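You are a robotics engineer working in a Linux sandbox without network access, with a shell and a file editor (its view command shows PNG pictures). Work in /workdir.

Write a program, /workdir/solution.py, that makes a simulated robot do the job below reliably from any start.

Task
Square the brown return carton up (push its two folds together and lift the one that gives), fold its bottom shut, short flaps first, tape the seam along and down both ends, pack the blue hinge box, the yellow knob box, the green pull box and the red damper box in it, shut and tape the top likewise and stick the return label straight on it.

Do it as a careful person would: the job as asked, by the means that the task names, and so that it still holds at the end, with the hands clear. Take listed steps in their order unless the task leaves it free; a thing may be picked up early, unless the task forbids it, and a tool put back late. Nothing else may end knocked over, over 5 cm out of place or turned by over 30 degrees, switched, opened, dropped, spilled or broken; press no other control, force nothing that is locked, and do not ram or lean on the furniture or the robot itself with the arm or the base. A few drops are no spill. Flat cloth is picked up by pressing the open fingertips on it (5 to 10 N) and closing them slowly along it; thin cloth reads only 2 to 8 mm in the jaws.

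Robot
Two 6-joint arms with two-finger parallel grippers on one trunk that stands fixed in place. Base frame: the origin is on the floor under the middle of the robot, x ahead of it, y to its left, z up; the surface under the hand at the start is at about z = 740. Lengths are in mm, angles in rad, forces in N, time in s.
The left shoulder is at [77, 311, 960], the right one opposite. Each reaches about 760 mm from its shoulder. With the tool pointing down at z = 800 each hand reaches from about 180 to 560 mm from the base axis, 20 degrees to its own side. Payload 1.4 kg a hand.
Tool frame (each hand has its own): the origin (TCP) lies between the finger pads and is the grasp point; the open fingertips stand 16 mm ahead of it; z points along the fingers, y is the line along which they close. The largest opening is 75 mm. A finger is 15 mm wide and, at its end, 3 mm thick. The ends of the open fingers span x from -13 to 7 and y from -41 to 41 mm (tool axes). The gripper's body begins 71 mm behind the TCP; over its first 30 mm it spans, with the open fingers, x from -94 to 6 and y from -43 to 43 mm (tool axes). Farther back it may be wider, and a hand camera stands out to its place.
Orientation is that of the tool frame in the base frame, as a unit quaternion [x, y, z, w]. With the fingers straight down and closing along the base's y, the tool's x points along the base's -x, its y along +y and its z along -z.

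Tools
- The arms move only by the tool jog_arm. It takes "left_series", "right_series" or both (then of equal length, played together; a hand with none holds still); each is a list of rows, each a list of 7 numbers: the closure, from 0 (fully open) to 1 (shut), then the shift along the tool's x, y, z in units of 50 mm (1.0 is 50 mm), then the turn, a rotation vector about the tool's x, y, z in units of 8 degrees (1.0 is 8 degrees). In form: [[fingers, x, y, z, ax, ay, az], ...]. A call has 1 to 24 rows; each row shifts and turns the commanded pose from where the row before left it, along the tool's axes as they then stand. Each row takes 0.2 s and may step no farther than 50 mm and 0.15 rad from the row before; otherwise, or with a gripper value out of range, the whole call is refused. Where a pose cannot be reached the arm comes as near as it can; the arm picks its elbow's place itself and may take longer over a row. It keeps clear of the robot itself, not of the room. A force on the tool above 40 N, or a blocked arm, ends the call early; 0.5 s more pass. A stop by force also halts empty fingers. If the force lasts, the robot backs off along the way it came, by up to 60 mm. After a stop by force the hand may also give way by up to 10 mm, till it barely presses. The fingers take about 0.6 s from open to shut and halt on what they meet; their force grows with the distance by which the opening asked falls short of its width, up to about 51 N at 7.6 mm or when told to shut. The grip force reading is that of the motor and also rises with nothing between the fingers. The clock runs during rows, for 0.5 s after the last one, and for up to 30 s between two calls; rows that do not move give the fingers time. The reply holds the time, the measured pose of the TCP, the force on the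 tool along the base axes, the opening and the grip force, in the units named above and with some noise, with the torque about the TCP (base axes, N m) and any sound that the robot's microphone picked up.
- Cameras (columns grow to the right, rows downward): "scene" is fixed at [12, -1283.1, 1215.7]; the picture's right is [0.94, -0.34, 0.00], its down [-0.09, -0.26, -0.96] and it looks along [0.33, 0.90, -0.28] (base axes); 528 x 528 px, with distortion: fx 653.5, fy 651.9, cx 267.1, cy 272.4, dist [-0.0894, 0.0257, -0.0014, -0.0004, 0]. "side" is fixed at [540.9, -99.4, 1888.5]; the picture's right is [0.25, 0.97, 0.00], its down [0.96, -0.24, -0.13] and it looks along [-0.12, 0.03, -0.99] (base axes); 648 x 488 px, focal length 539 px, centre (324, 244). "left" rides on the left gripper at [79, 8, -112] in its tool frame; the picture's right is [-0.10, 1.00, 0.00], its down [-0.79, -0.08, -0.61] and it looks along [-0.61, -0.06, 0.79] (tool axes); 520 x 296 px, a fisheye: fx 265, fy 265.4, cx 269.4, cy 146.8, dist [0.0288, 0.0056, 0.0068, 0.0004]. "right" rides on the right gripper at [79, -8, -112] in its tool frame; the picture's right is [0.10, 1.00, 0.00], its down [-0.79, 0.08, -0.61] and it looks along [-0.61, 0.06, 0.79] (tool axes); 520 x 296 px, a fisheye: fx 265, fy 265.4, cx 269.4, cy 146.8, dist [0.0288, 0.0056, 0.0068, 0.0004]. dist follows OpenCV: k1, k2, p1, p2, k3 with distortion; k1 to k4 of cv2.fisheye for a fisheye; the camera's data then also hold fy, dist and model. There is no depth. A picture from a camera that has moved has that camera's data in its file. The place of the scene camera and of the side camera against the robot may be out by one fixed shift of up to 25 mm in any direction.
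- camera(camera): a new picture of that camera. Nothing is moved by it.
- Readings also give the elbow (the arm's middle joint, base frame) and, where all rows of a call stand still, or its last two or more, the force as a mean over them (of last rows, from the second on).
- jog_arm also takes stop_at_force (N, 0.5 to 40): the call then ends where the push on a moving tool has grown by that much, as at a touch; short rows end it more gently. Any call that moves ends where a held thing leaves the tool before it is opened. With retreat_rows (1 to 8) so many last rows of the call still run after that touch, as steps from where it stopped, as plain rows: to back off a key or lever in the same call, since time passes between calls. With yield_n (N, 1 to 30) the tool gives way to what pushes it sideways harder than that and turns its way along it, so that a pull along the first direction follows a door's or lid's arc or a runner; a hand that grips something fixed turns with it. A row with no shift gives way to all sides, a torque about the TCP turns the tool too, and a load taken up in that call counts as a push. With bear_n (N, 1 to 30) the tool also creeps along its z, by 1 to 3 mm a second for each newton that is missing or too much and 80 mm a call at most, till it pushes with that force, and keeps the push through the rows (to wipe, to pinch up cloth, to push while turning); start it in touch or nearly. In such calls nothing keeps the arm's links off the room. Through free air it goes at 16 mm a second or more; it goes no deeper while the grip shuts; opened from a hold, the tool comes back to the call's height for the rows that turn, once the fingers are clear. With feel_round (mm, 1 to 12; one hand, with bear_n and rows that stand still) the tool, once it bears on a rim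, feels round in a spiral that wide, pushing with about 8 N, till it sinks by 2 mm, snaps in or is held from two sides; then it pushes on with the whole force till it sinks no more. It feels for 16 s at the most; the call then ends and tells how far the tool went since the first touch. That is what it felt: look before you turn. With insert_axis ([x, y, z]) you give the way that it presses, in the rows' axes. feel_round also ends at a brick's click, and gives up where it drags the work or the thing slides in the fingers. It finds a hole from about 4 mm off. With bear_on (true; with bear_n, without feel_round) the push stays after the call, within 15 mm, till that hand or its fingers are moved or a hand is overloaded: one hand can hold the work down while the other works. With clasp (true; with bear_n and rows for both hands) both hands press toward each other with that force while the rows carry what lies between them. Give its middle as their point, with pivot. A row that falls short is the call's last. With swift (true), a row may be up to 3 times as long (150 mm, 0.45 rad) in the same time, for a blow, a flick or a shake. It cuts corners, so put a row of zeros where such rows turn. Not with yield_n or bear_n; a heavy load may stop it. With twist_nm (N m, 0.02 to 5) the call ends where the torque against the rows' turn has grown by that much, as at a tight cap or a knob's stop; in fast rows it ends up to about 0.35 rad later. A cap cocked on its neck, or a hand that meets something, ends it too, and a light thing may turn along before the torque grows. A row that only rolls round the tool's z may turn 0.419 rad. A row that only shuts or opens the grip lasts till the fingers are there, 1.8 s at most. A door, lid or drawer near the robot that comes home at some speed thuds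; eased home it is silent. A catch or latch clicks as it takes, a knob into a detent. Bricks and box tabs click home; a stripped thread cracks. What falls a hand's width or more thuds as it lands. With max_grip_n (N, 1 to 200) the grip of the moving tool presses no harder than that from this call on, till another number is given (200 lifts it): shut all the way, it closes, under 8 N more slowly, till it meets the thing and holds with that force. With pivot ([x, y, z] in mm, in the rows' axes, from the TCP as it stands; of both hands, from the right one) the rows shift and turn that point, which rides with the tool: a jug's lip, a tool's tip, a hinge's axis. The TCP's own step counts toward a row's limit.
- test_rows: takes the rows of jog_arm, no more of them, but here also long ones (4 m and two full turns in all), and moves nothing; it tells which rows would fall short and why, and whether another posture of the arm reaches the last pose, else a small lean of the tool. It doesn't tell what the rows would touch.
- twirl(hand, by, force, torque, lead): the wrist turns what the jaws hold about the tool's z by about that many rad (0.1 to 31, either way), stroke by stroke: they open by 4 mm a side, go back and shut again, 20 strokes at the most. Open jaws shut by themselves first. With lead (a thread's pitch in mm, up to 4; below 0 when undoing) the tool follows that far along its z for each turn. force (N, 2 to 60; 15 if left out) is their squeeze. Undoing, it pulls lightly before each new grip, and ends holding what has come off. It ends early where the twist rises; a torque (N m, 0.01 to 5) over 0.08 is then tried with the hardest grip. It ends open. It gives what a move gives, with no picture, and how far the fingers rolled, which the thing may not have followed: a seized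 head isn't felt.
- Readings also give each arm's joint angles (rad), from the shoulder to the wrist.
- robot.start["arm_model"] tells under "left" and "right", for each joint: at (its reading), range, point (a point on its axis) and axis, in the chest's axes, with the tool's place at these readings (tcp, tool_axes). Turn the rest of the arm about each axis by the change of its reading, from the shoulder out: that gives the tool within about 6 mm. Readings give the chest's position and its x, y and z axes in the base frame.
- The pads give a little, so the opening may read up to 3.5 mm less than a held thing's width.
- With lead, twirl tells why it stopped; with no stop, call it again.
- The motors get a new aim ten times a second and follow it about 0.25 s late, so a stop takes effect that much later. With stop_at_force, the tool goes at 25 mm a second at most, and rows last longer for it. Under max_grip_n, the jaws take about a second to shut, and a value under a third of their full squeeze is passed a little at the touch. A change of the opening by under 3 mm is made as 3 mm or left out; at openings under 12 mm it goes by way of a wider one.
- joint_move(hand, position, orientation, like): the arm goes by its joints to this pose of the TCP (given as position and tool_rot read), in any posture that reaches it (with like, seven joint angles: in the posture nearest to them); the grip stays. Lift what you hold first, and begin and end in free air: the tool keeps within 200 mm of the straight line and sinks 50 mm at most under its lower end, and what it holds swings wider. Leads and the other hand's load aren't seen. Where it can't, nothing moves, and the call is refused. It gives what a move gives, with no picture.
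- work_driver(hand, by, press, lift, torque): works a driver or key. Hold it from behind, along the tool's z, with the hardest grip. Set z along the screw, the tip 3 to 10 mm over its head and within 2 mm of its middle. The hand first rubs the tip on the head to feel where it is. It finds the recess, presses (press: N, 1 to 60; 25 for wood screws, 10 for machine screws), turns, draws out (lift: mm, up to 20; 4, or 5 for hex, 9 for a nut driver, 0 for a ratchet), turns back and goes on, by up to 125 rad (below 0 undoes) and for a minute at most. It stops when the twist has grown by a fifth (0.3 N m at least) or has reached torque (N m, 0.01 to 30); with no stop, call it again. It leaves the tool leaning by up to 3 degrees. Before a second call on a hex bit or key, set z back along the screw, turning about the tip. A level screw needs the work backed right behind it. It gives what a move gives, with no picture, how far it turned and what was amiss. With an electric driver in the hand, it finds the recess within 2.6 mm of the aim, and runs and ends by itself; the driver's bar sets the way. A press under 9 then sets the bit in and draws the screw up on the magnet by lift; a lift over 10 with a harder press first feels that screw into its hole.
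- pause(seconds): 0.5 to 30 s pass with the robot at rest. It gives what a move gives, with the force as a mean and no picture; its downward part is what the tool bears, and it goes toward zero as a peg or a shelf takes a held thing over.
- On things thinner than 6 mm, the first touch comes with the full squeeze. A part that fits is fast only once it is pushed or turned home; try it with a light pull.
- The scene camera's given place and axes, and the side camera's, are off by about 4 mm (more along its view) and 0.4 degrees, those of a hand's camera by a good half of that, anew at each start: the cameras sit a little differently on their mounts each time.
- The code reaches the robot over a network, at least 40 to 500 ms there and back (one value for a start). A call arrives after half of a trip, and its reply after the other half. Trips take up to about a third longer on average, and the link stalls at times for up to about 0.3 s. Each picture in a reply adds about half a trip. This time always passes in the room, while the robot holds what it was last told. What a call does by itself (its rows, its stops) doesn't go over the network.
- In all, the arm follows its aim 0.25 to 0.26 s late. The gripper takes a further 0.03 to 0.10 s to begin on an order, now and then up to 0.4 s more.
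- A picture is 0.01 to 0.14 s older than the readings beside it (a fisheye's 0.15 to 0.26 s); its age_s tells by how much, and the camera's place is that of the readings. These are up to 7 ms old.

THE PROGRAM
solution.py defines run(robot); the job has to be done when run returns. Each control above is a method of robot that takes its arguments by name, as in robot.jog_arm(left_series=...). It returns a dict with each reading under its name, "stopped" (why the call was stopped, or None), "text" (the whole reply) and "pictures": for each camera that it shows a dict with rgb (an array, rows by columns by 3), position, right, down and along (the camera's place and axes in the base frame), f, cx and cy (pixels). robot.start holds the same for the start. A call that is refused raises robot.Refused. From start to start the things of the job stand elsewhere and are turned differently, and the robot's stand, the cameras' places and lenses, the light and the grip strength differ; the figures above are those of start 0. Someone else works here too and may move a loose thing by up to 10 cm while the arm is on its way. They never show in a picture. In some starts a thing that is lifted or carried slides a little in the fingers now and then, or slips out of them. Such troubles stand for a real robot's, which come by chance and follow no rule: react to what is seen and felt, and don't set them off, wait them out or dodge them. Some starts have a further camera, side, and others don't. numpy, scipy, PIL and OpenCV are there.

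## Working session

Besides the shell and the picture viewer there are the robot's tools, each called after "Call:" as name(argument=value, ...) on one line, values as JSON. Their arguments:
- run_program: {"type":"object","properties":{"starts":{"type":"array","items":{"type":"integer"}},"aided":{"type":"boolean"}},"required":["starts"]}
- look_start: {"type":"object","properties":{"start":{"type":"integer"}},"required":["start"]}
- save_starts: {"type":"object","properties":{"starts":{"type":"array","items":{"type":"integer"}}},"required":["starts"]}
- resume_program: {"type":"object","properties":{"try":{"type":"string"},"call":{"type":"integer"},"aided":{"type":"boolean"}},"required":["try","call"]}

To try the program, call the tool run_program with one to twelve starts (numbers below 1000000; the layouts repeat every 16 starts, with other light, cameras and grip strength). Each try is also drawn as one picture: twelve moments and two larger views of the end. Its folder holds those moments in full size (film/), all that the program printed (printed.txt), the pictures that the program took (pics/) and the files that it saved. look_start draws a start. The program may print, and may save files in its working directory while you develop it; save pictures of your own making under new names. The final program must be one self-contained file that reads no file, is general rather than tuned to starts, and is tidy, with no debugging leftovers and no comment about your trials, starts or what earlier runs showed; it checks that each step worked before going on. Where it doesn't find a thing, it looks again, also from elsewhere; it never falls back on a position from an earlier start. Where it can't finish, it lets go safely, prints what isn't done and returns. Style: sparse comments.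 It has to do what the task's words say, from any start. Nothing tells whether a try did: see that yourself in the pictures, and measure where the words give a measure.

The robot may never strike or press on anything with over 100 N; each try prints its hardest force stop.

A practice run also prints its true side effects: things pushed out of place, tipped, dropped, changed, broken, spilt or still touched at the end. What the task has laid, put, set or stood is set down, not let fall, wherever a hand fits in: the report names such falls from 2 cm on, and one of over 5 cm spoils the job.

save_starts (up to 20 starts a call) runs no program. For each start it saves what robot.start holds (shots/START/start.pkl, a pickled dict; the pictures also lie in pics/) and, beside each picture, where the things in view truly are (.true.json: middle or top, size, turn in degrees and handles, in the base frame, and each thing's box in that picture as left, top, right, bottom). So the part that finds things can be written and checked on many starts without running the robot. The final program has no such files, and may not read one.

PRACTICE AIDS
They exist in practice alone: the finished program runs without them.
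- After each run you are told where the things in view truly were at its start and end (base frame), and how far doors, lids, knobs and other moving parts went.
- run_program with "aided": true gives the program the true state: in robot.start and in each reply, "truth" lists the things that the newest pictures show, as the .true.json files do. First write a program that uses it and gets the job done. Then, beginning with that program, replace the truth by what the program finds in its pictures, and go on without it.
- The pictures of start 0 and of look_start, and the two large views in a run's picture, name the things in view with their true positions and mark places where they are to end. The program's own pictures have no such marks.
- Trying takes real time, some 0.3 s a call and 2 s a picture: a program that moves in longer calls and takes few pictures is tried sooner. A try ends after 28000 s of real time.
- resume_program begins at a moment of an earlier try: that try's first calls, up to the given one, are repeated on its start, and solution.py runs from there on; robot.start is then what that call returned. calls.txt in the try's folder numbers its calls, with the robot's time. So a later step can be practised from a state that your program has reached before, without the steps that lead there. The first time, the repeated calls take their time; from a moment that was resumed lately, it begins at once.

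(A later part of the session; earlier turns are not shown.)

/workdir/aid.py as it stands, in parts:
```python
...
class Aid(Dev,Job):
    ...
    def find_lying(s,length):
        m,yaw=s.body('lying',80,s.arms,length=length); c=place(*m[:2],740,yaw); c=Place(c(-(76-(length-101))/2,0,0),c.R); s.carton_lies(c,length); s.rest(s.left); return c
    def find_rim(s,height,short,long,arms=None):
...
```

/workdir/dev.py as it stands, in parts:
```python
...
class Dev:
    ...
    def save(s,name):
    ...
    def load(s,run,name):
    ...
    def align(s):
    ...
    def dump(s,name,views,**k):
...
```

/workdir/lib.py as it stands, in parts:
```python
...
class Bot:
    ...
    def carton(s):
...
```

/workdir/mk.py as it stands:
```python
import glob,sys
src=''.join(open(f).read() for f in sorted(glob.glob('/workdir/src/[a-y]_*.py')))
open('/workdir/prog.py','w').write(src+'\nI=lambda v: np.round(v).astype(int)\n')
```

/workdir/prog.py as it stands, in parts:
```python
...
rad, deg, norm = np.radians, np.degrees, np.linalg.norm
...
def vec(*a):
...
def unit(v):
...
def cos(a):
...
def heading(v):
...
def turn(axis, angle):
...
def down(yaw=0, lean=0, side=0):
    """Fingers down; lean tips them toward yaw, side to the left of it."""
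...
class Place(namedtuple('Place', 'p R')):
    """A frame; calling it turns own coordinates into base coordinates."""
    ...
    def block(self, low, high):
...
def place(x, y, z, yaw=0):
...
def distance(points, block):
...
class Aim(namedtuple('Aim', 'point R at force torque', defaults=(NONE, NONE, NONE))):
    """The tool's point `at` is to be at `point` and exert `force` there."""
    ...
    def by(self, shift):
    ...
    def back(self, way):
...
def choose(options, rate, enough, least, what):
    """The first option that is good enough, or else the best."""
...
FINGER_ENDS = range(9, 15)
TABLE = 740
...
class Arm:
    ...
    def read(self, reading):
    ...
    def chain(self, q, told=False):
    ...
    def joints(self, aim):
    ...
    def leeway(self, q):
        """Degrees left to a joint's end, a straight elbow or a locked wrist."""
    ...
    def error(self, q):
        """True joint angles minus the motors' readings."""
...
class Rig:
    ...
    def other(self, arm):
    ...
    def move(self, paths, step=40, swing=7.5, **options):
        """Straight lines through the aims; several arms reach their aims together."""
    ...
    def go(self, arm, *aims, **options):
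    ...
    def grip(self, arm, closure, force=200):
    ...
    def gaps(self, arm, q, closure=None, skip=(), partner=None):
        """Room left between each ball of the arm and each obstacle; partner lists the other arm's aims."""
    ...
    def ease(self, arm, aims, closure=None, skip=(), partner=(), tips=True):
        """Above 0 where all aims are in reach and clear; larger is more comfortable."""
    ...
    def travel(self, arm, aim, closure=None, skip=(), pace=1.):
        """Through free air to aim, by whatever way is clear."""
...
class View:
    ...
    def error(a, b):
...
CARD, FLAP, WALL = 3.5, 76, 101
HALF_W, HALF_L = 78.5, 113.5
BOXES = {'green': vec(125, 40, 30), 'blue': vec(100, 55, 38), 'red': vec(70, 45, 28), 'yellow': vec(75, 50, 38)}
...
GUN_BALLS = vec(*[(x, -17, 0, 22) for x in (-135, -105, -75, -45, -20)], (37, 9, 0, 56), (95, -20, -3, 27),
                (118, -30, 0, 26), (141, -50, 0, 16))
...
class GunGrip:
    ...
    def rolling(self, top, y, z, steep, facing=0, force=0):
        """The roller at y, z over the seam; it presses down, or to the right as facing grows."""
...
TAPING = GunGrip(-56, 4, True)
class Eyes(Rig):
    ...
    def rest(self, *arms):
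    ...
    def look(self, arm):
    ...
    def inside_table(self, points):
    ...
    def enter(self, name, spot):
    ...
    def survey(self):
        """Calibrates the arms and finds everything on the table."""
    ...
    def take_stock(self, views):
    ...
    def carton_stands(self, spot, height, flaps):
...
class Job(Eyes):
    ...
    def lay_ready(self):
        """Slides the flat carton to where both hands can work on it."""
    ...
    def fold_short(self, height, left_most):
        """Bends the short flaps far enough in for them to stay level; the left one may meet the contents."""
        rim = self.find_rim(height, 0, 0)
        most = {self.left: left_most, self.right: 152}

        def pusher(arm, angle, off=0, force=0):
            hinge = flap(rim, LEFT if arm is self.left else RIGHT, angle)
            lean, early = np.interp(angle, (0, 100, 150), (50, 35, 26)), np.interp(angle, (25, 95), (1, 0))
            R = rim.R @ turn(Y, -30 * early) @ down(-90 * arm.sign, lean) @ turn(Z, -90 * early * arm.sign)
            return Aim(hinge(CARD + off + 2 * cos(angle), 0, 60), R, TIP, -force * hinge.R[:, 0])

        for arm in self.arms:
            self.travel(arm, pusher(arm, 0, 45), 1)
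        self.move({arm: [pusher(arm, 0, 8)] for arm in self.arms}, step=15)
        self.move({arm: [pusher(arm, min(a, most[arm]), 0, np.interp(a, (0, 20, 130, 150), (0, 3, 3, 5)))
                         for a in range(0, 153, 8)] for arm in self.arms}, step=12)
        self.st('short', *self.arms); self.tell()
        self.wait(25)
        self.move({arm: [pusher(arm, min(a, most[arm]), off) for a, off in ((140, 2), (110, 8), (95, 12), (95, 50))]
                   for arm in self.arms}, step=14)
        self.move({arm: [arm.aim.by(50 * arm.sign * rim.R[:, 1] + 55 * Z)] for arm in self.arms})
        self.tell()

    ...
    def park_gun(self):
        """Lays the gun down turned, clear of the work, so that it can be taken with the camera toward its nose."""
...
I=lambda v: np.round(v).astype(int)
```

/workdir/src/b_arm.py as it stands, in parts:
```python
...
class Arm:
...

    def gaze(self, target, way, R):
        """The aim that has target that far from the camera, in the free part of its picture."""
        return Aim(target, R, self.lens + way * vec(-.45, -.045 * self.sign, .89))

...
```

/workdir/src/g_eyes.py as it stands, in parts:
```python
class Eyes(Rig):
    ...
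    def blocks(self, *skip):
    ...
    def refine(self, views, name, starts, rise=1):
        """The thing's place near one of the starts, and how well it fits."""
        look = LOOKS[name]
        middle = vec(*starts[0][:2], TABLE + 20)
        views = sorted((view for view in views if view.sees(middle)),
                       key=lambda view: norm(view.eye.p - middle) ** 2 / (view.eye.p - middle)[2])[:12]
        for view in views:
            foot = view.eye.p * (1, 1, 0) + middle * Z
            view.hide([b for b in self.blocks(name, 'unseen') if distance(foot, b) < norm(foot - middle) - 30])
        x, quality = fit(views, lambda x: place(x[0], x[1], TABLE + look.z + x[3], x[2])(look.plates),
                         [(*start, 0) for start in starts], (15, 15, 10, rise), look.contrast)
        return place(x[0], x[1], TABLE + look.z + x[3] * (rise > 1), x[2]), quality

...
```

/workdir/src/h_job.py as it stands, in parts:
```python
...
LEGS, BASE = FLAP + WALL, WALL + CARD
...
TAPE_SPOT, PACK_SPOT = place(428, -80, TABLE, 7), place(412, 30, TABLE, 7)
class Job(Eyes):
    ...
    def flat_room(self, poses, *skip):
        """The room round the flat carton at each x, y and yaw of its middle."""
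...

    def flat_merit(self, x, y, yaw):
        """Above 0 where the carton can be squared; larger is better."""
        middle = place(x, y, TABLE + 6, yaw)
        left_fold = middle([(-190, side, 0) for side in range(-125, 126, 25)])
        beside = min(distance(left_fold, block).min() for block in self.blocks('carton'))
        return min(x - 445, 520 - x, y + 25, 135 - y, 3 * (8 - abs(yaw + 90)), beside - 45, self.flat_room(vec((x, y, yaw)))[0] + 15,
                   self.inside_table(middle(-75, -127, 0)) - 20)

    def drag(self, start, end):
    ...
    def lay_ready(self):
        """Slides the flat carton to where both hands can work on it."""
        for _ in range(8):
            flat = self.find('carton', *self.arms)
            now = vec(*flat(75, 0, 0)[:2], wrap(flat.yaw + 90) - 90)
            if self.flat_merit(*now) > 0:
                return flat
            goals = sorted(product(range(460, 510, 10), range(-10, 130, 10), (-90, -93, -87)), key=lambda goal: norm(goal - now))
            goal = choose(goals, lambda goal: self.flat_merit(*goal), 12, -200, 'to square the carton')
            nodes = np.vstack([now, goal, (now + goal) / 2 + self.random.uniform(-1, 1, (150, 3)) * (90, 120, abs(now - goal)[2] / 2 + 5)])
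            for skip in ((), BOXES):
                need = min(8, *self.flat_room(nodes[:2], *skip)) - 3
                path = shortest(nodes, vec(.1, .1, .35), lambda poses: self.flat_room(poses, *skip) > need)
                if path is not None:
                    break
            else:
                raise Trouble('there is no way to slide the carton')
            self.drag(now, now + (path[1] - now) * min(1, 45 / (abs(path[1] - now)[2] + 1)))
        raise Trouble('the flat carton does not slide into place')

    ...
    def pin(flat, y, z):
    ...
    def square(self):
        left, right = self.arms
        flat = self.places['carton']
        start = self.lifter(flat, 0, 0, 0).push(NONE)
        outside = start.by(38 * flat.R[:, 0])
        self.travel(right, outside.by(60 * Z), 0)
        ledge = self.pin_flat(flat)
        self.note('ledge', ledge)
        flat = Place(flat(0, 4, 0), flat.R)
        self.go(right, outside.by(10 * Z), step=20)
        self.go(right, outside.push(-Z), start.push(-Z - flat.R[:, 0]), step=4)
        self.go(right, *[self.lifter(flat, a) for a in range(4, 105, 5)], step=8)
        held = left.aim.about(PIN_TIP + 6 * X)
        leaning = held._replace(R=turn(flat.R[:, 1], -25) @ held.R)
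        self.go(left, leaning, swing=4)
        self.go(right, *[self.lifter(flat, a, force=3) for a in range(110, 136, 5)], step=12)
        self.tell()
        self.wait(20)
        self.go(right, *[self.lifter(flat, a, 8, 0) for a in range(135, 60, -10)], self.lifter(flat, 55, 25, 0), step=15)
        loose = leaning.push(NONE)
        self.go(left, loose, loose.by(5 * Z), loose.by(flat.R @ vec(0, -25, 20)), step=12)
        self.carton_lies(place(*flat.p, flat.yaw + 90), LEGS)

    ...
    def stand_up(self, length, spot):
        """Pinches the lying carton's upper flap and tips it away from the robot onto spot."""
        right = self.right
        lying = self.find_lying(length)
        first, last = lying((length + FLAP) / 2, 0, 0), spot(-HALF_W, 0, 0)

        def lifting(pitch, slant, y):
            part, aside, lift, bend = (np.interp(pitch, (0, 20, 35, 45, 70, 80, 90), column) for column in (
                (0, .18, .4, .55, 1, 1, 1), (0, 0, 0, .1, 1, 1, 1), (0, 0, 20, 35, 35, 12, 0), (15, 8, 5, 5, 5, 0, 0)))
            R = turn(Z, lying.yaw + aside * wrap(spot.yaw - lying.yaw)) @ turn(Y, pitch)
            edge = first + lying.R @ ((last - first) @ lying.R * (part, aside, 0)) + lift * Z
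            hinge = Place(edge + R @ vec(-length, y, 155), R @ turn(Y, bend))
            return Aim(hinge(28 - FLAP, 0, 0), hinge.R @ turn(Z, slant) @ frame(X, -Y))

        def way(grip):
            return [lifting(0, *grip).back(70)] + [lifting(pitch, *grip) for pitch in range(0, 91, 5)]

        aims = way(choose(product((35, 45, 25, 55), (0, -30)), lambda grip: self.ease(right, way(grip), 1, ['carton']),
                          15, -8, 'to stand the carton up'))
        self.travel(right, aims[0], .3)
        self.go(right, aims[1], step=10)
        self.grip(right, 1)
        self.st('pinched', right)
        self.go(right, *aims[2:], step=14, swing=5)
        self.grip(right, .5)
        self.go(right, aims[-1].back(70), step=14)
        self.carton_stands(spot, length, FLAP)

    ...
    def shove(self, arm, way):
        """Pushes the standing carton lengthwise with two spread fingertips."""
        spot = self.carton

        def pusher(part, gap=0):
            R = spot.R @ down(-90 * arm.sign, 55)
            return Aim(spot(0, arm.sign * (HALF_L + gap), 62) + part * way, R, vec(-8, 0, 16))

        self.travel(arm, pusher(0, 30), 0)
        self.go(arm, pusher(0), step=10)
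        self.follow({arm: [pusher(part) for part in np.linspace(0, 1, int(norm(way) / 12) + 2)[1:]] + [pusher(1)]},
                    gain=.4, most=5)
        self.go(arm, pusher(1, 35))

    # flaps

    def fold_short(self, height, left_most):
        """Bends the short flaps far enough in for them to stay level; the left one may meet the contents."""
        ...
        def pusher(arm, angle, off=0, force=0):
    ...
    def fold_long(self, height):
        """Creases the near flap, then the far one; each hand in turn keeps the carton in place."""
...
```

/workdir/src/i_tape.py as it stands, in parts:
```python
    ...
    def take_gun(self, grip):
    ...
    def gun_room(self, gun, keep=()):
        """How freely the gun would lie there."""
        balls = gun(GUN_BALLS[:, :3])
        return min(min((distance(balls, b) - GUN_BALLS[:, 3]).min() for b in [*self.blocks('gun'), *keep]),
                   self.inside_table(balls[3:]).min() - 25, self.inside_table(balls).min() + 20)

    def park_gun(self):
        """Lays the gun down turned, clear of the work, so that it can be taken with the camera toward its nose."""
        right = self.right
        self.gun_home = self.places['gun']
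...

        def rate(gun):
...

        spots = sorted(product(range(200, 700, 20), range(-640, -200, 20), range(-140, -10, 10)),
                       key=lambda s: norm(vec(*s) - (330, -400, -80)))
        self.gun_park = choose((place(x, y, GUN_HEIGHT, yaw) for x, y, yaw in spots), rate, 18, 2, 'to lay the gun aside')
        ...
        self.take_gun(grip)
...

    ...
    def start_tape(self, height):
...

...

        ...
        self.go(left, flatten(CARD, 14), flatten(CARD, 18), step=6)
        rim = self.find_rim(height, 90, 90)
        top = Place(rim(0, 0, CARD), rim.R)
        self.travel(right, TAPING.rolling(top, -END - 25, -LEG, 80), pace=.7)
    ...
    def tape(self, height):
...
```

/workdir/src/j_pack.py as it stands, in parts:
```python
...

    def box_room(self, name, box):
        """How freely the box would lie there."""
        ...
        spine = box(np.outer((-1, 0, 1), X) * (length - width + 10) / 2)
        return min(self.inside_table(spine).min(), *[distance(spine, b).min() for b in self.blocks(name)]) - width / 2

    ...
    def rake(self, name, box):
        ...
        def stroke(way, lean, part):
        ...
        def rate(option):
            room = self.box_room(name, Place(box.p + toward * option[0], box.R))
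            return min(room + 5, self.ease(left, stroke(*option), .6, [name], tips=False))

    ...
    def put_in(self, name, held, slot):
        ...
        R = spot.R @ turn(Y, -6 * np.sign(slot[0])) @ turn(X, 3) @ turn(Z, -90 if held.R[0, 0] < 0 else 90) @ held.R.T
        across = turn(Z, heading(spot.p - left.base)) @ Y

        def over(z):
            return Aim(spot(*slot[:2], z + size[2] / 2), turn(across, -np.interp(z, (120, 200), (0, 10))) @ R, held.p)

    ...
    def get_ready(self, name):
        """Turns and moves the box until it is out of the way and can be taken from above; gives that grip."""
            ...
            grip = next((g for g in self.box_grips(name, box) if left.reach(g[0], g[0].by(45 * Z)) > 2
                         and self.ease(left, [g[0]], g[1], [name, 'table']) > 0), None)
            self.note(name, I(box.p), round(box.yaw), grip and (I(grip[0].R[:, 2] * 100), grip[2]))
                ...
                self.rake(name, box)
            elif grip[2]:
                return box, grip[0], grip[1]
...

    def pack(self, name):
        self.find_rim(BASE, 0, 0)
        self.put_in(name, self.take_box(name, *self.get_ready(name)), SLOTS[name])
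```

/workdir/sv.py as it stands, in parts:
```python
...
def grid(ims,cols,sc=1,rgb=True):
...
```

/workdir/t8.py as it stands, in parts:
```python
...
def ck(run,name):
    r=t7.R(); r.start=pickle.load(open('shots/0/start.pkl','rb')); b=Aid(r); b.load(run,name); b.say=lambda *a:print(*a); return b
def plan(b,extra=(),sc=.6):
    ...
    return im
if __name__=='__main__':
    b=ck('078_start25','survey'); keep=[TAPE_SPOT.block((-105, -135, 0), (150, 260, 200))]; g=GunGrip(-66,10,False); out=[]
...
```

View /workdir/v/a.png

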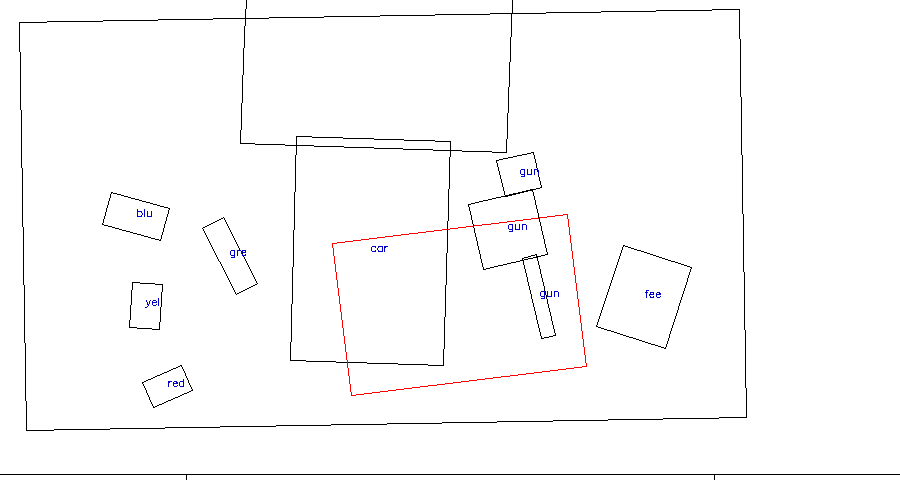

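```bash
cd /workdir; cat runs/075_start12/solution.py runs/076_start12/solution.py; cat dry.py | head -30; ./ll 076 | tail -42 | cut -c1-170
```

```text
import sys; sys.path.insert(0,'/workdir')
from aid import *
def main(b):
    b.load('069','taped'); L,R=b.arms
    for n in BOX: b.room.pop(n)
    for n in BOXES: b.find_box(n)
    b.room['card']=[place(790,40,740).block((0,-215,0),(200,215,290))]
    b.room['work']=[PACK_SPOT.block((-100,-130,0),(100,170,1))]
    for n in BOXES: b.get_ready(n)
    del b.room['work']; b.save('ready')
    b.tip_over(); b.rest(L); b.save('lying')
    b.stand_up(BASE,PACK_SPOT); b.rest(R); b.tell(); b.save('open')
    for n in BOXES: b.pack(n); b.save(n)
def run(robot): guard(Aid(robot),main)
import sys; sys.path.insert(0,'/workdir')
from aid import *
def main(b):
    b.load('075','yellow'); L,R=b.arms
    a=Aim(vec(560,330,800),down(-75),TIP); b.travel(L,a.by(30*Z),0); b.settle(L); b.st('over',L); b.go(L,a,step=10); b.st('down',L)
    b.wait(3); b.st('wait',L); b.grip(L,.5,14); b.st('half',L); b.grip(L,1,14); b.st('shut',L); b.wait(3); b.st('wait',L)
    b.find_rim(BASE,0,0)
    b.shove(L,TAPE_SPOT.p-b.carton.p); b.tell(); b.save('shoved')
    b.fold_short(BASE,100); b.save('short'); b.fold_long(BASE); b.save('long'); b.tape(BASE); b.save('taped')
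    b.find_rim(BASE,90,90); b.shove(R,b.carton.R@vec(0,130,0)); b.find_rim(BASE,90,90); b.return_gun(); b.tell('red tape gun'); b.rest(L,R); b.save('gun')
def run(robot): guard(Aid(robot),main)
import sys,re,runpy,os,glob,shutil
from lib import *
src=open('/workdir/solution.py').read()
class Mock:
    class Refused(Exception): pass
    def __init__(s):
        m=re.search(r"Bot\(robot, ?\('(\w+)', ?(\d+)\)",src); s.n=0
        if m:
            s0=pickle.load(open(f'/workdir/runs/{m[1]}/s0.pkl','rb')); H=[x for x in pickle.load(open(f'/workdir/runs/{m[1]}/state.pkl','rb')) if x['n']<=int(m[2])][-1]
            s.raw=dict(H['raw']); s.start=dict(s0); s.start['truth']=list(H.get('T',{}).values()) or s0['truth']; s.qq=H.get('q')
        else:
            s0=pickle.load(open(sorted(glob.glob(f'/workdir/runs/*_start{sys.argv[1]}/s0.pkl'))[0],'rb')); s.start=dict(s0); s.qq=None
            s.raw={h:(np.array(s0[h+'_position']),Rot.from_quat(s0[h+'_tool_rot']).as_matrix()) for h in ('left','right')}
        s.k={h:Kin(s0['arm_model'][h],np.array(s0['chest position'])) for h in s.raw}; s.q=s.qq or {h:s.k[h].at for h in s.raw}
        s.start=s.reply()
    def reply(s):
        r=dict(s.start); r['text']=''; r['stopped']=None
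        for h in s.raw:
            s.q[h],e=s.k[h].ik(*s.raw[h],s.q[h]); r[h+'_position']=s.raw[h][0]; r[h+'_tool_rot']=Rot.from_matrix(s.raw[h][1]).as_quat(); r[h+'_joint angles']=np.insert(s.q[h],2,0)
            if e>2: print('raw unreachable',s.n,h,round(e))
        return r
    def jog_arm(s,left_series=None,right_series=None,**kw):
        s.n+=1
        for h,rows in (('left',left_series),('right',right_series)):
            for w in rows or []:
                w=np.array(w); p,R=s.raw[h]; s.raw[h]=(p+R@w[1:4]*50,R@rv(rad(w[4:]*8)))
                if np.linalg.norm(w[1:4])>1 or rad(8*np.linalg.norm(w[4:]))>.15: print('ROW TOO LONG',s.n,h,w)
                s.q[h],e=s.k[h].ik(*s.raw[h],s.q[h])
        return s.reply()
    def joint_move(s,hand,position,orientation,**kw): s.raw[hand]=(np.array(position),Rot.from_quat(orientation).as_matrix()); return s.reply()
[520 870s] carton [511 -64 792] yaw -75 | bt 53 ft 49 lt 88 lw 89 rt 94 rw 89
[521 871s] CHECKPOINT long
[522 871s] carton [511 -64 792] yaw -75 | bt 53 ft 49 lt 88 lw 89 rt 94 rw 89
[527 881s] gun r [379 -317 758] miss [-22 -35 4] [-8 4 -2] F [0 0 -1] o 0
[530 889s] carton [511 -64 792] yaw -75 | bt 53 ft 49 lt 88 lw 89 rt 94 rw 89
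[536 897s] carton [511 -64 792] yaw -75 | bt 90 ft 90 lt 90 lw 89 rt 94 rw 89
[538 899s] right hand out of reach,: row 2 (row 2: joint 4 at its end (1 is at the shoulder); short by 5.0 mm and 0.035 rad)
[566 929s] roller [1 -71 1] (-75, 12, 70, 0, 12) [8.2 0.9 0. ] [0. 0. 0.]
[598 969s] roller [0 131 0] (130.5, 0, 15, 90, 0) [0.9 -1.8 -4.1] [0. 0. 0.]
[600 971s] roller [0 131 -11] (130.5, -10, 20, 90, 0) [0.7 -1.6 -3.1] [0. 0. 0.]
[600 971s] hold [-0. 20. 0.] [81 -14 -57]
[601 975s] left hand out of reach, : row 18 (row 18: the arm would meet the other arm; short by 11.0 mm and 0.017 rad)
[602 976s] left hand out of reach, : row 1 (row 1: the arm would meet the other arm; short by 37.0 mm and 0.0 rad)
[603 977s] left hand out of reach, : row 1 (row 1: the arm would meet the other arm; short by 39.0 mm and 0.017 rad)
[604 978s] left hand out of reach, : row 1 (row 1: the arm would meet the other arm; short by 40.0 mm and 0.017 rad)
[605 980s] left hand out of reach, : row 1 (row 1: the arm would meet the other arm; short by 43.0 mm and 0.017 rad)
[606 981s] left hand out of reach, : row 1 (row 1: the arm would meet the other arm; short by 40.0 mm and 0.0 rad)
[606 981s] hold l [397 -50 973] miss [35 -15 -125] [0 0 -1] F [1 1 0] o 0
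[607 981s] carton [515 -68 792] yaw -76 | bt 53 ft 52 lt 88 lw 89 rt 94 rw 89 | red tape gun [376 -405 769] -72.0 0
[609 983s] left hand out of reach, : row 1 (row 1: the arm would meet the other arm; short by 42.0 mm and 0.017 rad)
[610 984s] left hand out of reach, : row 1 (row 1: the arm would meet the other arm; short by 43.0 mm and 0.017 rad) right hand out of reach,: row 1 (row 1: the arm would
[611 985s] left hand out of reach, : row 1 (row 1: the arm would meet the other arm; short by 46.0 mm and 0.035 rad) right hand out of reach,: row 1 (row 1: the arm would
[612 986s] left hand out of reach, : row 1 (row 1: the arm would meet the other arm; short by 46.0 mm and 0.035 rad) right hand out of reach,: row 1 (row 1: the arm would
[613 987s] left hand out of reach, : row 1 (row 1: the arm would meet the other arm; short by 46.0 mm and 0.035 rad) right hand out of reach,: row 1 (row 1: the arm would
[614 988s] left hand out of reach, : row 1 (row 1: the arm would meet the other arm; short by 46.0 mm and 0.035 rad) right hand out of reach,: row 1 (row 1: the arm would
[615 989s] left hand out of reach, : row 1 (row 1: the arm would meet the other arm; short by 47.0 mm and 0.035 rad) right hand out of reach,: row 1 (row 1: the arm would
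[616 990s] left hand out of reach, : row 1 (row 1: the arm would meet the other arm; short by 46.0 mm and 0.035 rad)
[618 992s] left hand out of reach, : row 1 (row 1: the arm would meet the other arm; short by 44.0 mm and 0.035 rad)
[619 993s] left hand out of reach, : row 1 (row 1: the arm would meet the other arm; short by 45.0 mm and 0.035 rad)
[620 994s] left hand out of reach, : row 1 (row 1: the arm would meet the other arm; short by 41.0 mm and 0.035 rad)
[621 995s] left hand out of reach, : row 1 (row 1: the arm would meet the other arm; short by 39.0 mm and 0.017 rad)
[622 996s] left hand out of reach, : row 1 (row 1: the arm would meet the other arm; short by 36.0 mm and 0.017 rad)
[622 996s] roller [4 136 -28] (125.5, -58, 20, 90, 0) [1.8 -0.8 -11.8] [10.4 -6. 0. ]
[622 996s] hold l [399 -51 965] miss [33 -14 -117] [0 0 -1] F [0 0 1] o 0
[623 996s] carton [515 -68 792] yaw -76 | bt 53 ft 52 lt 88 lw 89 rt 94 rw 89 | red tape gun [376 -405 769] -72.0 0
[625 998s] left hand out of reach, : row 1 (row 1: the arm would meet the other arm; short by 34.0 mm and 0.017 rad)
[637 1026s] CHECKPOINT taped
[638 1026s] carton [515 -68 792] yaw -76 | bt 53 ft 52 lt 88 lw 89 rt 94 rw 89
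[655 1045s] carton [480 59 792] yaw -77 | bt 53 ft 52 lt 88 lw 89 rt 94 rw 89
[662 1058s] gun r [313 -362 762] miss [0 1 0] [0 0 0] F [-1 0 -1] o 22
[670 1072s] carton [480 59 792] yaw -77 | bt 53 ft 52 lt 88 lw 89 rt 94 rw 89 | red tape gun [532 -200 769] 25.0 0
[673 1078s] CHECKPOINT gun
```

```bash
cd /workdir; python3 - <<'E'
s=open('src/i_tape.py').read()
s=s.replace("self.inside_table(balls[3:]).min() - 25, self.inside_table(balls).min() + 20)","(self.inside_table(balls) + (30, 20, 10, 0, -10, -40, 0, 30, 60)).min())")
s=s.replace("""spots = sorted(product(range(200, 700, 20), range(-640, -200, 20), range(-140, -10, 10)),
                       key=lambda s: norm(vec(*s) - (330, -400, -80)))""","""spots = sorted(product(range(200, 560, 10), range(-640, -200, 20), (*range(-140, -20, 10), *range(40, 130, 10))),
                       key=lambda s: norm(vec(*s) - (330, -400, -80)))""")
s=s.replace("""        left, right = self.arms
        self.take_gun(TAPING)
        self.travel(right, TAPING.rolling(Place(self.carton(0, 0, height), self.carton.R), -230, 40, 70), pace=.7)
        rim = self.find_rim(height, 90, 50)
""","""        left, right = self.arms
        rim = self.find_rim(height, 90, 50)
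        self.take_gun(TAPING)
        self.travel(right, TAPING.rolling(rim, -230, 40, 70), pace=.7)
""")
s=s.replace("""        rim = self.find_rim(height, 90, 90)
        top =""","""        self.dump('pressed', [self.look(left), self.look(right)]); self.tell('red tape gun')
        self.carton_stands(self.carton, height, CARD)
        top =""")
open('src/i_tape.py','w').write(s)
s=open('src/h_job.py').read()
s=s.replace("""        return min(x - 445, 520 - x, y + 25, 135 - y, 3 * (8 - abs(yaw + 90)), beside - 45, self.flat_room(vec((x, y, yaw)))[0] + 15,
                   self.inside_table(middle(-75, -127, 0)) - 20)
""","""        flat = Place(middle(-75, 0, -6), middle.R)
        lifter = self.lifter(flat, 0, 0).by(38 * flat.R[:, 0])
        return min(x - 445, 520 - x, y + 25, 150 - y, 3 * (8 - abs(yaw + 90)), beside - 40,
                   self.flat_room(vec((x, y, yaw)))[0] + 15, self.inside_table(flat(0, -127, 0)) - 20,
                   self.ease(self.right, [lifter], 0, ['carton', 'table']) + 5,
                   self.ease(self.left, [self.pin(flat, -142, 0)], 1, ['carton', 'table']) + 5)
""")
s=s.replace("range(-10, 130, 10)","range(-10, 145, 10)")
s=s.replace("""        right = self.right
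        lying = self.find_lying(length)
""","""        right = self.right
        lying = self.find_lying(length)
        self.rest(self.left)
""")
s=s.replace("""        def pusher(part, gap=0):
            R = spot.R @ down(-90 * arm.sign, 55)
            return Aim(spot(0, arm.sign * (HALF_L + gap), 62) + part * way, R, vec(-8, 0, 16))

""","""        def pusher(part, gap=0, lean=None):
            R = spot.R @ down(-90 * arm.sign, lean or best)
            return Aim(spot(0, arm.sign * (HALF_L + gap), 75) + part * way, R, vec(-8, 0, 16))

        self.rest(self.other(arm))
        best = choose((55, 45, 35, 25), lambda lean: self.ease(arm, [pusher(0, 30, lean), pusher(1, 0, lean)], 0, ['carton']),
                      12, -5, 'to push the carton')
""")
s=s.replace("""        self.go(arm, pusher(1, 35))
""","""        self.go(arm, pusher(1, 35))
        self.carton_stands(Place(spot.p + way, spot.R), BASE, self.room['carton'][0][1][2] * 2 - BASE)
""")
open('src/h_job.py','w').write(s)
open('src/m_work.py','w').write('''    # the whole job

    def clear_packing_spot(self):
        self.rest(self.right)
        self.room['work'] = [PACK_SPOT.block((-100, -130, 0), (100, 170, 1))]
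        for name in BOXES:
            self.get_ready(name)
        del self.room['work']

    def free_gun_home(self):
        self.find_rim(BASE, 90, 90)
        balls = self.gun_home(GUN_BALLS[:, :3])
        way = next(way for way in np.outer(range(0, 400, 10), self.carton.R[:, 1])
                   if (distance(balls - way, self.room['carton'][0]) - GUN_BALLS[:, 3]).min() > 45)
        if way.any():
            self.shove(self.right, way)
            self.find_rim(BASE, 90, 90)

    def to_tape_spot(self):
        self.find_rim(BASE, 0, 0)
        self.shove(self.left, TAPE_SPOT.p - self.carton.p)

    def steps(self):
        return [('survey', self.survey), ('parked', self.park_gun), ('ready', self.lay_ready), ('square', self.square),
                ('stood', lambda: self.stand_up(LEGS, TAPE_SPOT)), ('short', lambda: self.fold_short(LEGS, 152)),
                ('long', lambda: self.fold_long(LEGS)), ('taped', lambda: self.tape(LEGS)), ('cleared', self.clear_packing_spot),
                ('tipped', self.tip_over), ('open', lambda: self.stand_up(BASE, PACK_SPOT)),
                *[(name, lambda name=name: self.pack(name)) for name in BOXES], ('shoved', self.to_tape_spot),
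                ('short2', lambda: self.fold_short(BASE, 100)), ('long2', lambda: self.fold_long(BASE)),
                ('taped2', lambda: self.tape(BASE)), ('freed', self.free_gun_home), ('gun', self.return_gun)]
''')
s=open('src/j_pack.py').read()
s=s.replace("""        self.find_rim(BASE, 0, 0)
        self.put_in""","""        self.find_rim(BASE, 0, 0)
        self.rest(self.right)
        self.put_in""")
open('src/j_pack.py','w').write(s)
s=open('aid.py').read().replace("; s.rest(s.left); return c","; return c")
s+='''    def work(s,first='survey',last=None):
        S=s.steps(); names=[n for n,_ in S]
        for n,f in S[names.index(first):names.index(last)+1 if last else None]:
            f()
            if n=='survey': s.align()
            s.save(n)
'''
open('aid.py','w').write(s)
E
cat > mock.py <<'E'
"""Kinematic stand-in: runs the job on believed places, reports reach and collision trouble."""
from aid import *
import inspect,t7
class Mock(Aid):
    t=0; verbose=1
    def __init__(s,lay):
        r=t7.R(); r.start=pickle.load(open('shots/0/start.pkl','rb')); super().__init__(r); s.bad=[]
        fs=[f for f in sorted(glob.glob('runs/*/ck_survey.pkl')) if int(f.split('start')[1].split('/')[0])%16==lay]; f=f'v/ck{lay}.pkl'
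        if not fs and not os.path.exists(f):
            arms,V,T,s0=pickle.load(open(f'runs/077_start{lay+16}/survey.pkl','rb'))
            for v in V: v.past_arms=v.free
            s.arms=s.left,s.right=arms; s.room['unseen']=[]; s.take_stock(V); pickle.dump({k:v for k,v in s.__dict__.items() if k!='robot'},open(f,'wb'))
        s.__dict__.update(pickle.load(open(fs[-1] if fs else f,'rb'))); s.T={}
    def note(s,*a):
        if s.verbose>1: print('  ',*a)
    def st(s,*a,**k): pass
    tell=save=dump=look=st
    def stayed(s,*a): return True
    def call(s,c,**a): s.t+=a.get('seconds',.3); return {}
    def flag(s,m):
        fr=[f for f in inspect.stack() if f.function not in ('flag','play','move','go','follow','grip','settle','roll','press','travel','route','rest')][0]
        m=f'{fr.function}:{fr.lineno} {m}'
        if m not in s.bad[-3:]: s.bad.append(m); s.verbose and print('  ',m)
    def play(s,paths,**o):
        n=max(map(len,paths.values())); s.t+=.2*n+.8*(n//24+1); worst={}
        for i in range(n):
            for arm,p in paths.items():
                a=arm.aim=p[min(i,len(p)-1)]; arm.aim_q=q=arm.joints(a); arm.told_q=q-arm.error(q); arm.told=Place(*arm.chain(arm.told_q,True)[:2]); arm.sent=arm.told
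            for arm in paths:
                q=arm.aim_q; names=[k for k,b in s.room.items() for _ in b]+['shoulder','other']; g=s.gaps(arm,q); g[list(FINGER_ENDS)]+=8
                if len(arm.balls): g[-len(arm.balls):,names.index('table')]+=40
                vals={'reach':(arm.leeway(q)-1,I(deg(q)))}
                for k in set(names)-{'carton','work',*([s.busy] if hasattr(s,'busy') else [])}: c=g[:,[n_==k for n_ in names]]; vals[k]=(c.min()-{'robot':4,'other':15}.get(k,0),c.min(1).argmin())
                for k,v in vals.items():
                    if v[0]<worst.get((arm.name,k),(-.5,))[0]: worst[arm.name,k]=v
        if worst: s.flag(' '.join(f'{a[0]}/{k} {v[0]:.0f} {v[1]}' for (a,k),v in worst.items()))
    def route(s,arm,goal,skip):
        names=[k for k,b in s.room.items() if k not in skip for _ in b]+['shoulder','other']
        g=s.gaps(arm,np.array([arm.q,goal]),skip=skip)
        for e in (0,1):
            for j,k in enumerate(names):
                if g[e,:,j].min()<0: s.flag(f'travel {arm.name} {("starts","ends")[e]} in {k} {g[e,:,j].min():.0f} ball {g[e,:,j].argmin()}')
        return super().route(arm,goal,skip)
    def find(s,n,*arms): s.busy=n; s.rest(*arms); return s.places[n]
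    def drag(s,a,b): super().drag(a,b); m=place(*b[:2],TABLE,b[2]); s.enter('carton',Place(m(-75,0,0),m.R))
    def find_lying(s,l): s.rest(*s.arms); return s.carton
    def find_rim(s,h,short,long): s.rest(*s.arms); s.carton_stands(s.carton,h,76*cos(min(short,long))+4); return Place(s.carton(0,0,h),s.carton.R)
    def take_box(s,n,*a): s.left.opening=BOXES[n][1]; return super().take_box(n,*a)
    def rake(s,n,b):
        super().rake(n,b); s.enter(n,Place(s.left.aim.point*(1,1,0)+b.p*Z-40*unit((b.p-s.left.base)*(1,1,0)),b.R))
if __name__=='__main__':
    for lay in map(int,sys.argv[3:]):
        print('layout',lay); m=Mock(lay); m.verbose=int(os.environ.get('V',1))
        try: m.work(sys.argv[1],sys.argv[2])
        except Trouble as e: print('   TROUBLE',e,[f.name for f in traceback.extract_tb(sys.exc_info()[2])][2:5])
E
python3 mk.py; export OMP_NUM_THREADS=1 OPENBLAS_NUM_THREADS=1; (timeout 560 python3 mock.py parked stood 0 1 2 3 > v/m1 2>&1 &  timeout 560 python3 mock.py parked stood 9 4 5 6 7 > v/m2 2>&1; wait); cat v/m1 v/m2 | sed 's/  */ /g'
```

```text
layout 0
 TROUBLE the flat carton does not slide into place ['lay_ready']
layout 1
 stand_up:1163 r/reach -20 [ 8 63 14 103 35 -89]
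layout 2
 stand_up:1163 r/reach -19 [ 7 63 14 104 35 -90]
layout 3
 stand_up:1163 r/reach -15 [ 12 59 14 103 45 -84]
layout 9
 drag:1065 l/other -1 5 r/other -1 7
 stand_up:1163 r/reach -18 [ 11 59 14 102 45 -84]
layout 4
 stand_up:1163 r/reach -16 [ 12 59 14 103 45 -83]
layout 5
 stand_up:1163 r/reach -17 [ 11 58 14 104 45 -84]
layout 6
 stand_up:1163 r/reach -17 [ 12 59 14 103 45 -84]
layout 7
 stand_up:1163 r/reach -18 [ 8 62 14 103 35 -89]
```

```bash
cd /workdir; sed -n 1163p prog.py; V=2 python3 mock.py parked ready 0 | sed 's/  */ /g'; cat > t9.py <<'E'
from mock import *
from t8 import plan
ims=[]
for lay in (0,9):
    m=Mock(lay); m.park_gun(); ims.append(plan(m,sc=.4))
    try: m.lay_ready()
    except Trouble: pass
    ims.append(plan(m,sc=.4))
import sv; sv.grid(ims,2)
E
rm v/a.png; python3 t9.py
```

```text
        self.go(right, aims[-1].back(70), step=14)
layout 0
 park [ 320. -400. 769.] -80.0
 drag [481 -94 -14] [468 0 -59] -150 0 0
 drag [468 0 -59] [460 60 -87] -110 -80 -30
 drag [460 60 -87] [460 60 -87] -150 80 0
 drag [460 60 -87] [460 60 -87] -150 80 0
 drag [460 60 -87] [460 60 -87] -150 80 0
 drag [460 60 -87] [460 60 -87] -150 80 0
 drag [460 60 -87] [460 60 -87] -150 80 0
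 drag [460 60 -87] [460 60 -87] -150 80 0
 TROUBLE the flat carton does not slide into place ['lay_ready']
   drag:1065 l/other -1 5 r/other -1 7
```

View /workdir/v/a.png

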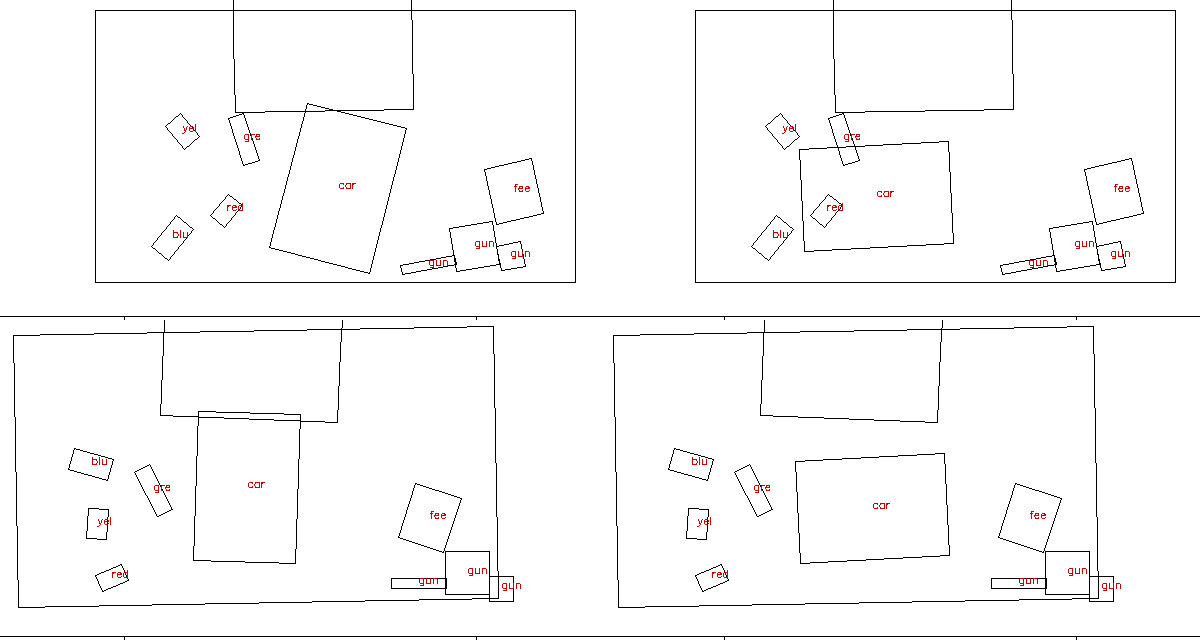

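```bash
cd /workdir; python3 - <<'E'
s=open('src/h_job.py').read()
s=s.replace("self.go(right, aims[-1].back(70), step=14)","self.go(right, right.tipped(aims[-1].back(60), 16), step=14)")
s=s.replace("def flat_merit(self, x, y, yaw):","def flat_merit(self, pose, *skip):")
s=s.replace("""        middle = place(x, y, TABLE + 6, yaw)
""","""        x, y, yaw = pose
        middle = place(x, y, TABLE + 6, yaw)
""")
s=s.replace("for block in self.blocks('carton'))\n        flat","for block in self.blocks('carton', *skip))\n        flat")
s=s.replace("self.flat_room(vec((x, y, yaw)))[0] + 15","self.flat_room(vec(pose), *skip)[0] + 10").replace("['carton', 'table']) + 5","['carton', 'table', *skip]) + 5")
s=s.replace("""            if self.flat_merit(*now) > 0:
                return flat
""","""            if self.flat_merit(now) > 0:
                return
""")
s=s.replace("""            goal = choose(goals, lambda goal: self.flat_merit(*goal), 12, -200, 'to square the carton')
""","""            goal = choose(goals, self.flat_merit, 12, -np.inf, 'to square the carton')
            if self.flat_merit(goal) < 5:
                goal = choose(sorted(goals, key=lambda goal: goal[1]), lambda goal: self.flat_merit(goal, *BOXES), 12, 0,
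                              'to square the carton')
                self.make_room(place(*goal[:2], TABLE, goal[2]).block((-250, -145, 0), (200, 145, 1)))
""")
open('src/h_job.py','w').write(s)
s=open('src/b_arm.py').read()
s=s.replace("    def gaze(",'''    def tipped(self, aim, angle):
        """The aim with the tool tipped away from the shoulder, which spares the wrist."""
        return aim._replace(R=turn(turn(Z, heading(aim.point - self.base)) @ Y, -angle) @ aim.R)

    def gaze(''')
open('src/b_arm.py','w').write(s)
s=open('src/j_pack.py').read()
s=s.replace("""        across = turn(Z, heading(spot.p - left.base)) @ Y
""","").replace("Aim(spot(*slot[:2], z + size[2] / 2), turn(across, -np.interp(z, (120, 200), (0, 10))) @ R, held.p)","left.tipped(Aim(spot(*slot[:2], z + size[2] / 2), R, held.p), np.interp(z, (120, 200), (0, 10)))")
s=s.replace("def box_room(self, name, box):","def box_room(self, name, box, blocks=None):")
s=s.replace("for b in self.blocks(name)]) - width","for b in blocks or self.blocks(name)]) - width")
s=s.replace("            elif grip[2]:","            elif grip[2] and not self.in_the_way(name):")
s=s.replace("    def pack(",'''    def in_the_way(self, name):
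        length, width, _ = BOXES[name]
        spine = self.places[name](np.outer((-1, 0, 1), X) * (length - width + 10) / 2)
        return any(distance(spine, block).min() < width / 2 + 10 for block in self.room.get('work', ()))

    def make_room(self, block, every=False):
        """Takes the boxes out of block, the nearest first."""
        self.rest(self.right)
        self.room['work'] = [block]
        try:
            for name in sorted(BOXES, key=lambda name: norm(self.places[name].p - self.left.base)):
                if every or self.in_the_way(name):
                    self.get_ready(name)
        finally:
            del self.room['work']

    def pack(''').replace("def box_room(self, name, box, blocks=None):","def box_room(self, name, box):").replace("for b in blocks or self.blocks(name)","for b in self.blocks(name)")
s=s.replace("room = self.box_room(name, Place(box.p + toward * option[0], box.R))","room = self.box_room(name, Place(box.p + toward * option[0], box.R), 'work')")
s=s.replace("def box_room(self, name, box):","def box_room(self, name, box, *skip):").replace("self.blocks(name)]) - width","self.blocks(name, *skip)]) - width")
s=s.replace("self.ease(left, [g[0]], g[1], [name, 'table'])","self.ease(left, [g[0]], g[1], [name, 'table', 'work'])").replace("stroke(*option), .6, [name], tips","stroke(*option), .6, [name, 'work'], tips")
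open('src/j_pack.py','w').write(s)
s=open('src/m_work.py').read()
i=s.index("        self.rest(self.right)\n        self.room['work']"); j=s.index("    def free_gun_home")
s=s[:i]+"        self.make_room(PACK_SPOT.block((-100, -130, 0), (100, 170, 1)), True)\n\n"+s[j:]
open('src/m_work.py','w').write(s)
s=open('src/g_eyes.py').read()
s=s.replace("self.blocks(name, 'unseen')","self.blocks(name, 'unseen', 'work')")
open('src/g_eyes.py','w').write(s)
E
python3 mk.py; cat > mm <<'E'
#!/bin/bash
# mm first last layouts...
export OMP_NUM_THREADS=1 OPENBLAS_NUM_THREADS=1; a=$1; b=$2; shift 2; cd /workdir
echo $@ | tr ' ' '\n' | xargs -P2 -I{} sh -c "timeout 280 python3 mock.py $a $b {} > v/m{} 2>&1"; for l in $@; do cat v/m$l; done | sed 's/  */ /g; s/\[ /[/g'
E
chmod +x mm; time ./mm parked gun 0 1 2 3 4 5 6 7 9
```

```text
layout 0
 TROUBLE no room or reach to stand the carton up ['<lambda>', 'stand_up', 'choose']
layout 1
 find_rim:47 travel right starts in carton -10 ball 11
 fold_short:1238 r/reach -10 [8 33 53 93 54 -89]
 find_rim:47 r/reach -8 [6 31 57 91 56 -84]
 find_rim:47 travel right starts in carton -9 ball 11
layout 2
 find_rim:47 travel right starts in carton -10 ball 11
 fold_short:1238 r/reach -7 [8 33 55 92 54 -89]
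 find_rim:47 r/reach -5 [5 31 58 91 56 -84]
 find_rim:47 travel right starts in carton -9 ball 11
layout 3
 find_rim:47 travel right starts in carton -3 ball 11
 fold_short:1238 r/reach -4 [8 31 57 92 54 -89]
 find_rim:47 r/reach -2 [6 29 60 90 56 -84]
 find_rim:47 travel right starts in carton -9 ball 11
layout 4
 find_rim:47 travel right starts in carton -3 ball 11
 fold_short:1238 r/reach -5 [8 31 56 92 54 -88]
 find_rim:47 r/reach -3 [6 29 59 90 56 -84]
 find_rim:47 travel right starts in carton -9 ball 11
 fold_long:1274 l/reach -1 [-38 32 153 -84 101 76]
 start_tape:1367 travel right ends in feeder -13 ball 41
 start_tape:1367 r/feeder -13 41
 start_tape:1368 r/feeder -5 41
layout 5
 find_rim:47 travel right starts in carton -3 ball 11
 fold_short:1238 r/reach -3 [8 28 61 90 54 -89]
 find_rim:47 r/reach -2 [5 26 64 89 56 -84]
 find_rim:47 travel right starts in carton -9 ball 11
layout 6
 find_rim:47 travel right starts in carton -3 ball 11
 fold_short:1238 r/reach -6 [8 31 58 92 54 -89]
 find_rim:47 r/reach -4 [6 29 60 90 56 -84]
 find_rim:47 travel right starts in carton -9 ball 11
layout 7
 find_rim:47 travel right starts in carton -10 ball 11
 fold_short:1238 r/reach -8 [8 33 53 93 54 -89]
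 find_rim:47 r/reach -6 [6 31 56 91 56 -84]
 find_rim:47 travel right starts in carton -9 ball 11
 fold_long:1274 l/reach -4 [-39 32 154 -85 100 75]
layout 9
 drag:1070 l/other -1 5 r/other -1 7
 find_rim:47 travel right starts in carton -3 ball 11
 fold_short:1238 r/reach -6 [8 31 58 91 54 -89]
 find_rim:47 r/reach -4 [5 29 61 89 56 -84]
 find_rim:47 travel right starts in carton -9 ball 11
 fold_long:1274 l/reach -1 [-38 34 153 -85 102 76]
 start_tape:1367 travel right ends in feeder -14 ball 41
 start_tape:1367 r/feeder -14 41
 start_tape:1368 r/feeder -7 41
 start_tape:1368 r/feeder -1 41
real	0m31.533s
user	0m58.074s
sys	0m0.426s
```

```bash
cd /workdir; python3 - <<'E'
s=open('src/h_job.py').read()
s=s.replace("self.move({arm: [arm.aim.by(50 * arm.sign * rim.R[:, 1] + 55 * Z)] for arm in self.arms})","self.move({arm: [arm.tipped(arm.aim.by(50 * arm.sign * rim.R[:, 1] + 55 * Z), 10)] for arm in self.arms})")
s=s.replace("right.tipped(aims[-1].back(60), 16)","right.tipped(aims[-1].back(72), 22)").replace("self.go(arm, pusher(1, 35))","self.go(arm, pusher(1, 40))")
open('src/h_job.py','w').write(s)
s=open('src/i_tape.py').read()
s=s.replace("TAPING.rolling(rim, -230, 40, 70)","TAPING.rolling(rim, -220, 200 - height, 70)")
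open('src/i_tape.py','w').write(s)
E
python3 mk.py; cat > t9.py <<'E'
from mock import *
import prog
m=Mock(0); m.verbose=2; m.work('parked','square'); print(m.carton.p,m.carton.yaw)
oe=m.ease
def ease(arm,aims,closure=None,skip=(),partner=(),tips=True):
    q=np.array([arm.joints(a) for a in aims]); names=[k for k,b in m.room.items() if k not in skip for _ in b]+['shoulder','other']
    g=m.gaps(arm,q,closure,skip,partner); i=np.unravel_index(g.argmin(),g.shape); L=arm.leeway(q); print('lee',L.min().round(),L.argmin(),I(deg(q[L.argmin()])),'gap',g.min().round(),i[0],i[1],names[i[2]]); return oe(arm,aims,closure,skip,partner,tips)
m.ease=ease; m.stand_up(LEGS,TAPE_SPOT)
E
python3 t9.py 2>&1 | sed 's/  */ /g' | head -30
```

```text
 park [ 320. -400. 769.] -80.0
 red [425 184 756] 140 (array([ 0, 0, -100]), True)
 red [500 300 756] 180 (array([ 0, 0, -100]), True)
 green [603 142 754] 18 (array([ 33, 11, -94]), False)
 green [504 419 754] 15 (array([ 0, 0, -100]), True)
 drag [481 -94 -14] [457 -86 -38] -150 0 0
 drag [457 -86 -38] [460 -17 -82] -150 0 0
 pin free 5.016135285961241
 ledge 3.0160456729910265
[453.7 57.6 740. ] 7.660183036978977
lee 11.0 19 [ 21 48 42 81 56 -73] gap 49.0 0 28 robot
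```

```bash
cd /workdir; V=2 ./mm parked gun 0 | tail -32
```

```text
layout 0
 park [320. -400. 769.] -80.0
 red [425 184 756] 140 (array([0, 0, -100]), True)
 red [500 300 756] 180 (array([0, 0, -100]), True)
 green [603 142 754] 18 (array([33, 11, -94]), False)
 green [504 419 754] 15 (array([0, 0, -100]), True)
 drag [481 -94 -14] [457 -86 -38] -150 0 0
 drag [457 -86 -38] [460 -17 -82] -150 0 0
 pin free 5.016135285961241
 ledge 3.0160456729910265
 roller [0 -75 12] (-75, 12, 70, 0, 12) [0.1 0.1 0. ] [0. 0. 0.]
 roller [0 130 0] (130.5, 0, 15, 90, 0) [0.8 0.4 0. ] [0. 0. 0.]
 roller [0 130 -10] (130.5, -10, 0, 90, 0) [0.9 0.5 0. ] [0. 0. 0.]
 hold [-0. 20. 0.] [70 -12 -71]
 roller [0 125 -58] (125.5, -58, 0, 90, 0) [1.3 0.2 0. ] [-0. -0.1 0. ]
 blue [356 320 762] 141 (array([0, 0, -100]), True)
 red [500 300 756] 180 (array([0, 0, -100]), True)
 green [504 419 754] 15 (array([0, 0, -100]), True)
 yellow [623 295 758] 40 (array([38, 32, -87]), False)
 yellow [368 444 758] 25 (array([0, 0, -100]), True)
 TROUBLE no room or reach to stand the carton up ['<lambda>', 'stand_up', 'choose']
```

```bash
cd /workdir; sed -i "s/m.work('parked','square')/m.verbose=1; m.work('parked','tipped')/; s/m.stand_up(LEGS,TAPE_SPOT)/m.stand_up(BASE,PACK_SPOT)/" t9.py; python3 t9.py 2>&1 | sed 's/  */ /g' | head -10
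```

```text
[445.1 -77.9 740. ] 7.0
lee -6.0 0 [ 37 1 181 -79 84 -83] gap -21.0 0 7 shoulder
lee -9.0 0 [ 26 -3 184 -78 73 -85] gap -32.0 0 7 shoulder
lee -5.0 0 [ 21 6 180 -84 59 -86] gap -17.0 0 7 shoulder
lee -6.0 0 [ 10 3 181 -80 48 -89] gap -20.0 0 7 shoulder
lee -5.0 19 [ 36 69 17 81 68 -59] gap -7.0 0 7 shoulder
lee -7.0 0 [ 43 -6 182 -72 100 -81] gap -25.0 0 7 shoulder
lee -2.0 1 [ 23 23 165 -86 51 -85] gap 5.0 0 7 shoulder
lee -1.0 1 [ 16 21 166 -85 43 -87] gap 9.0 0 7 shoulder
Traceback (most recent call last):
```

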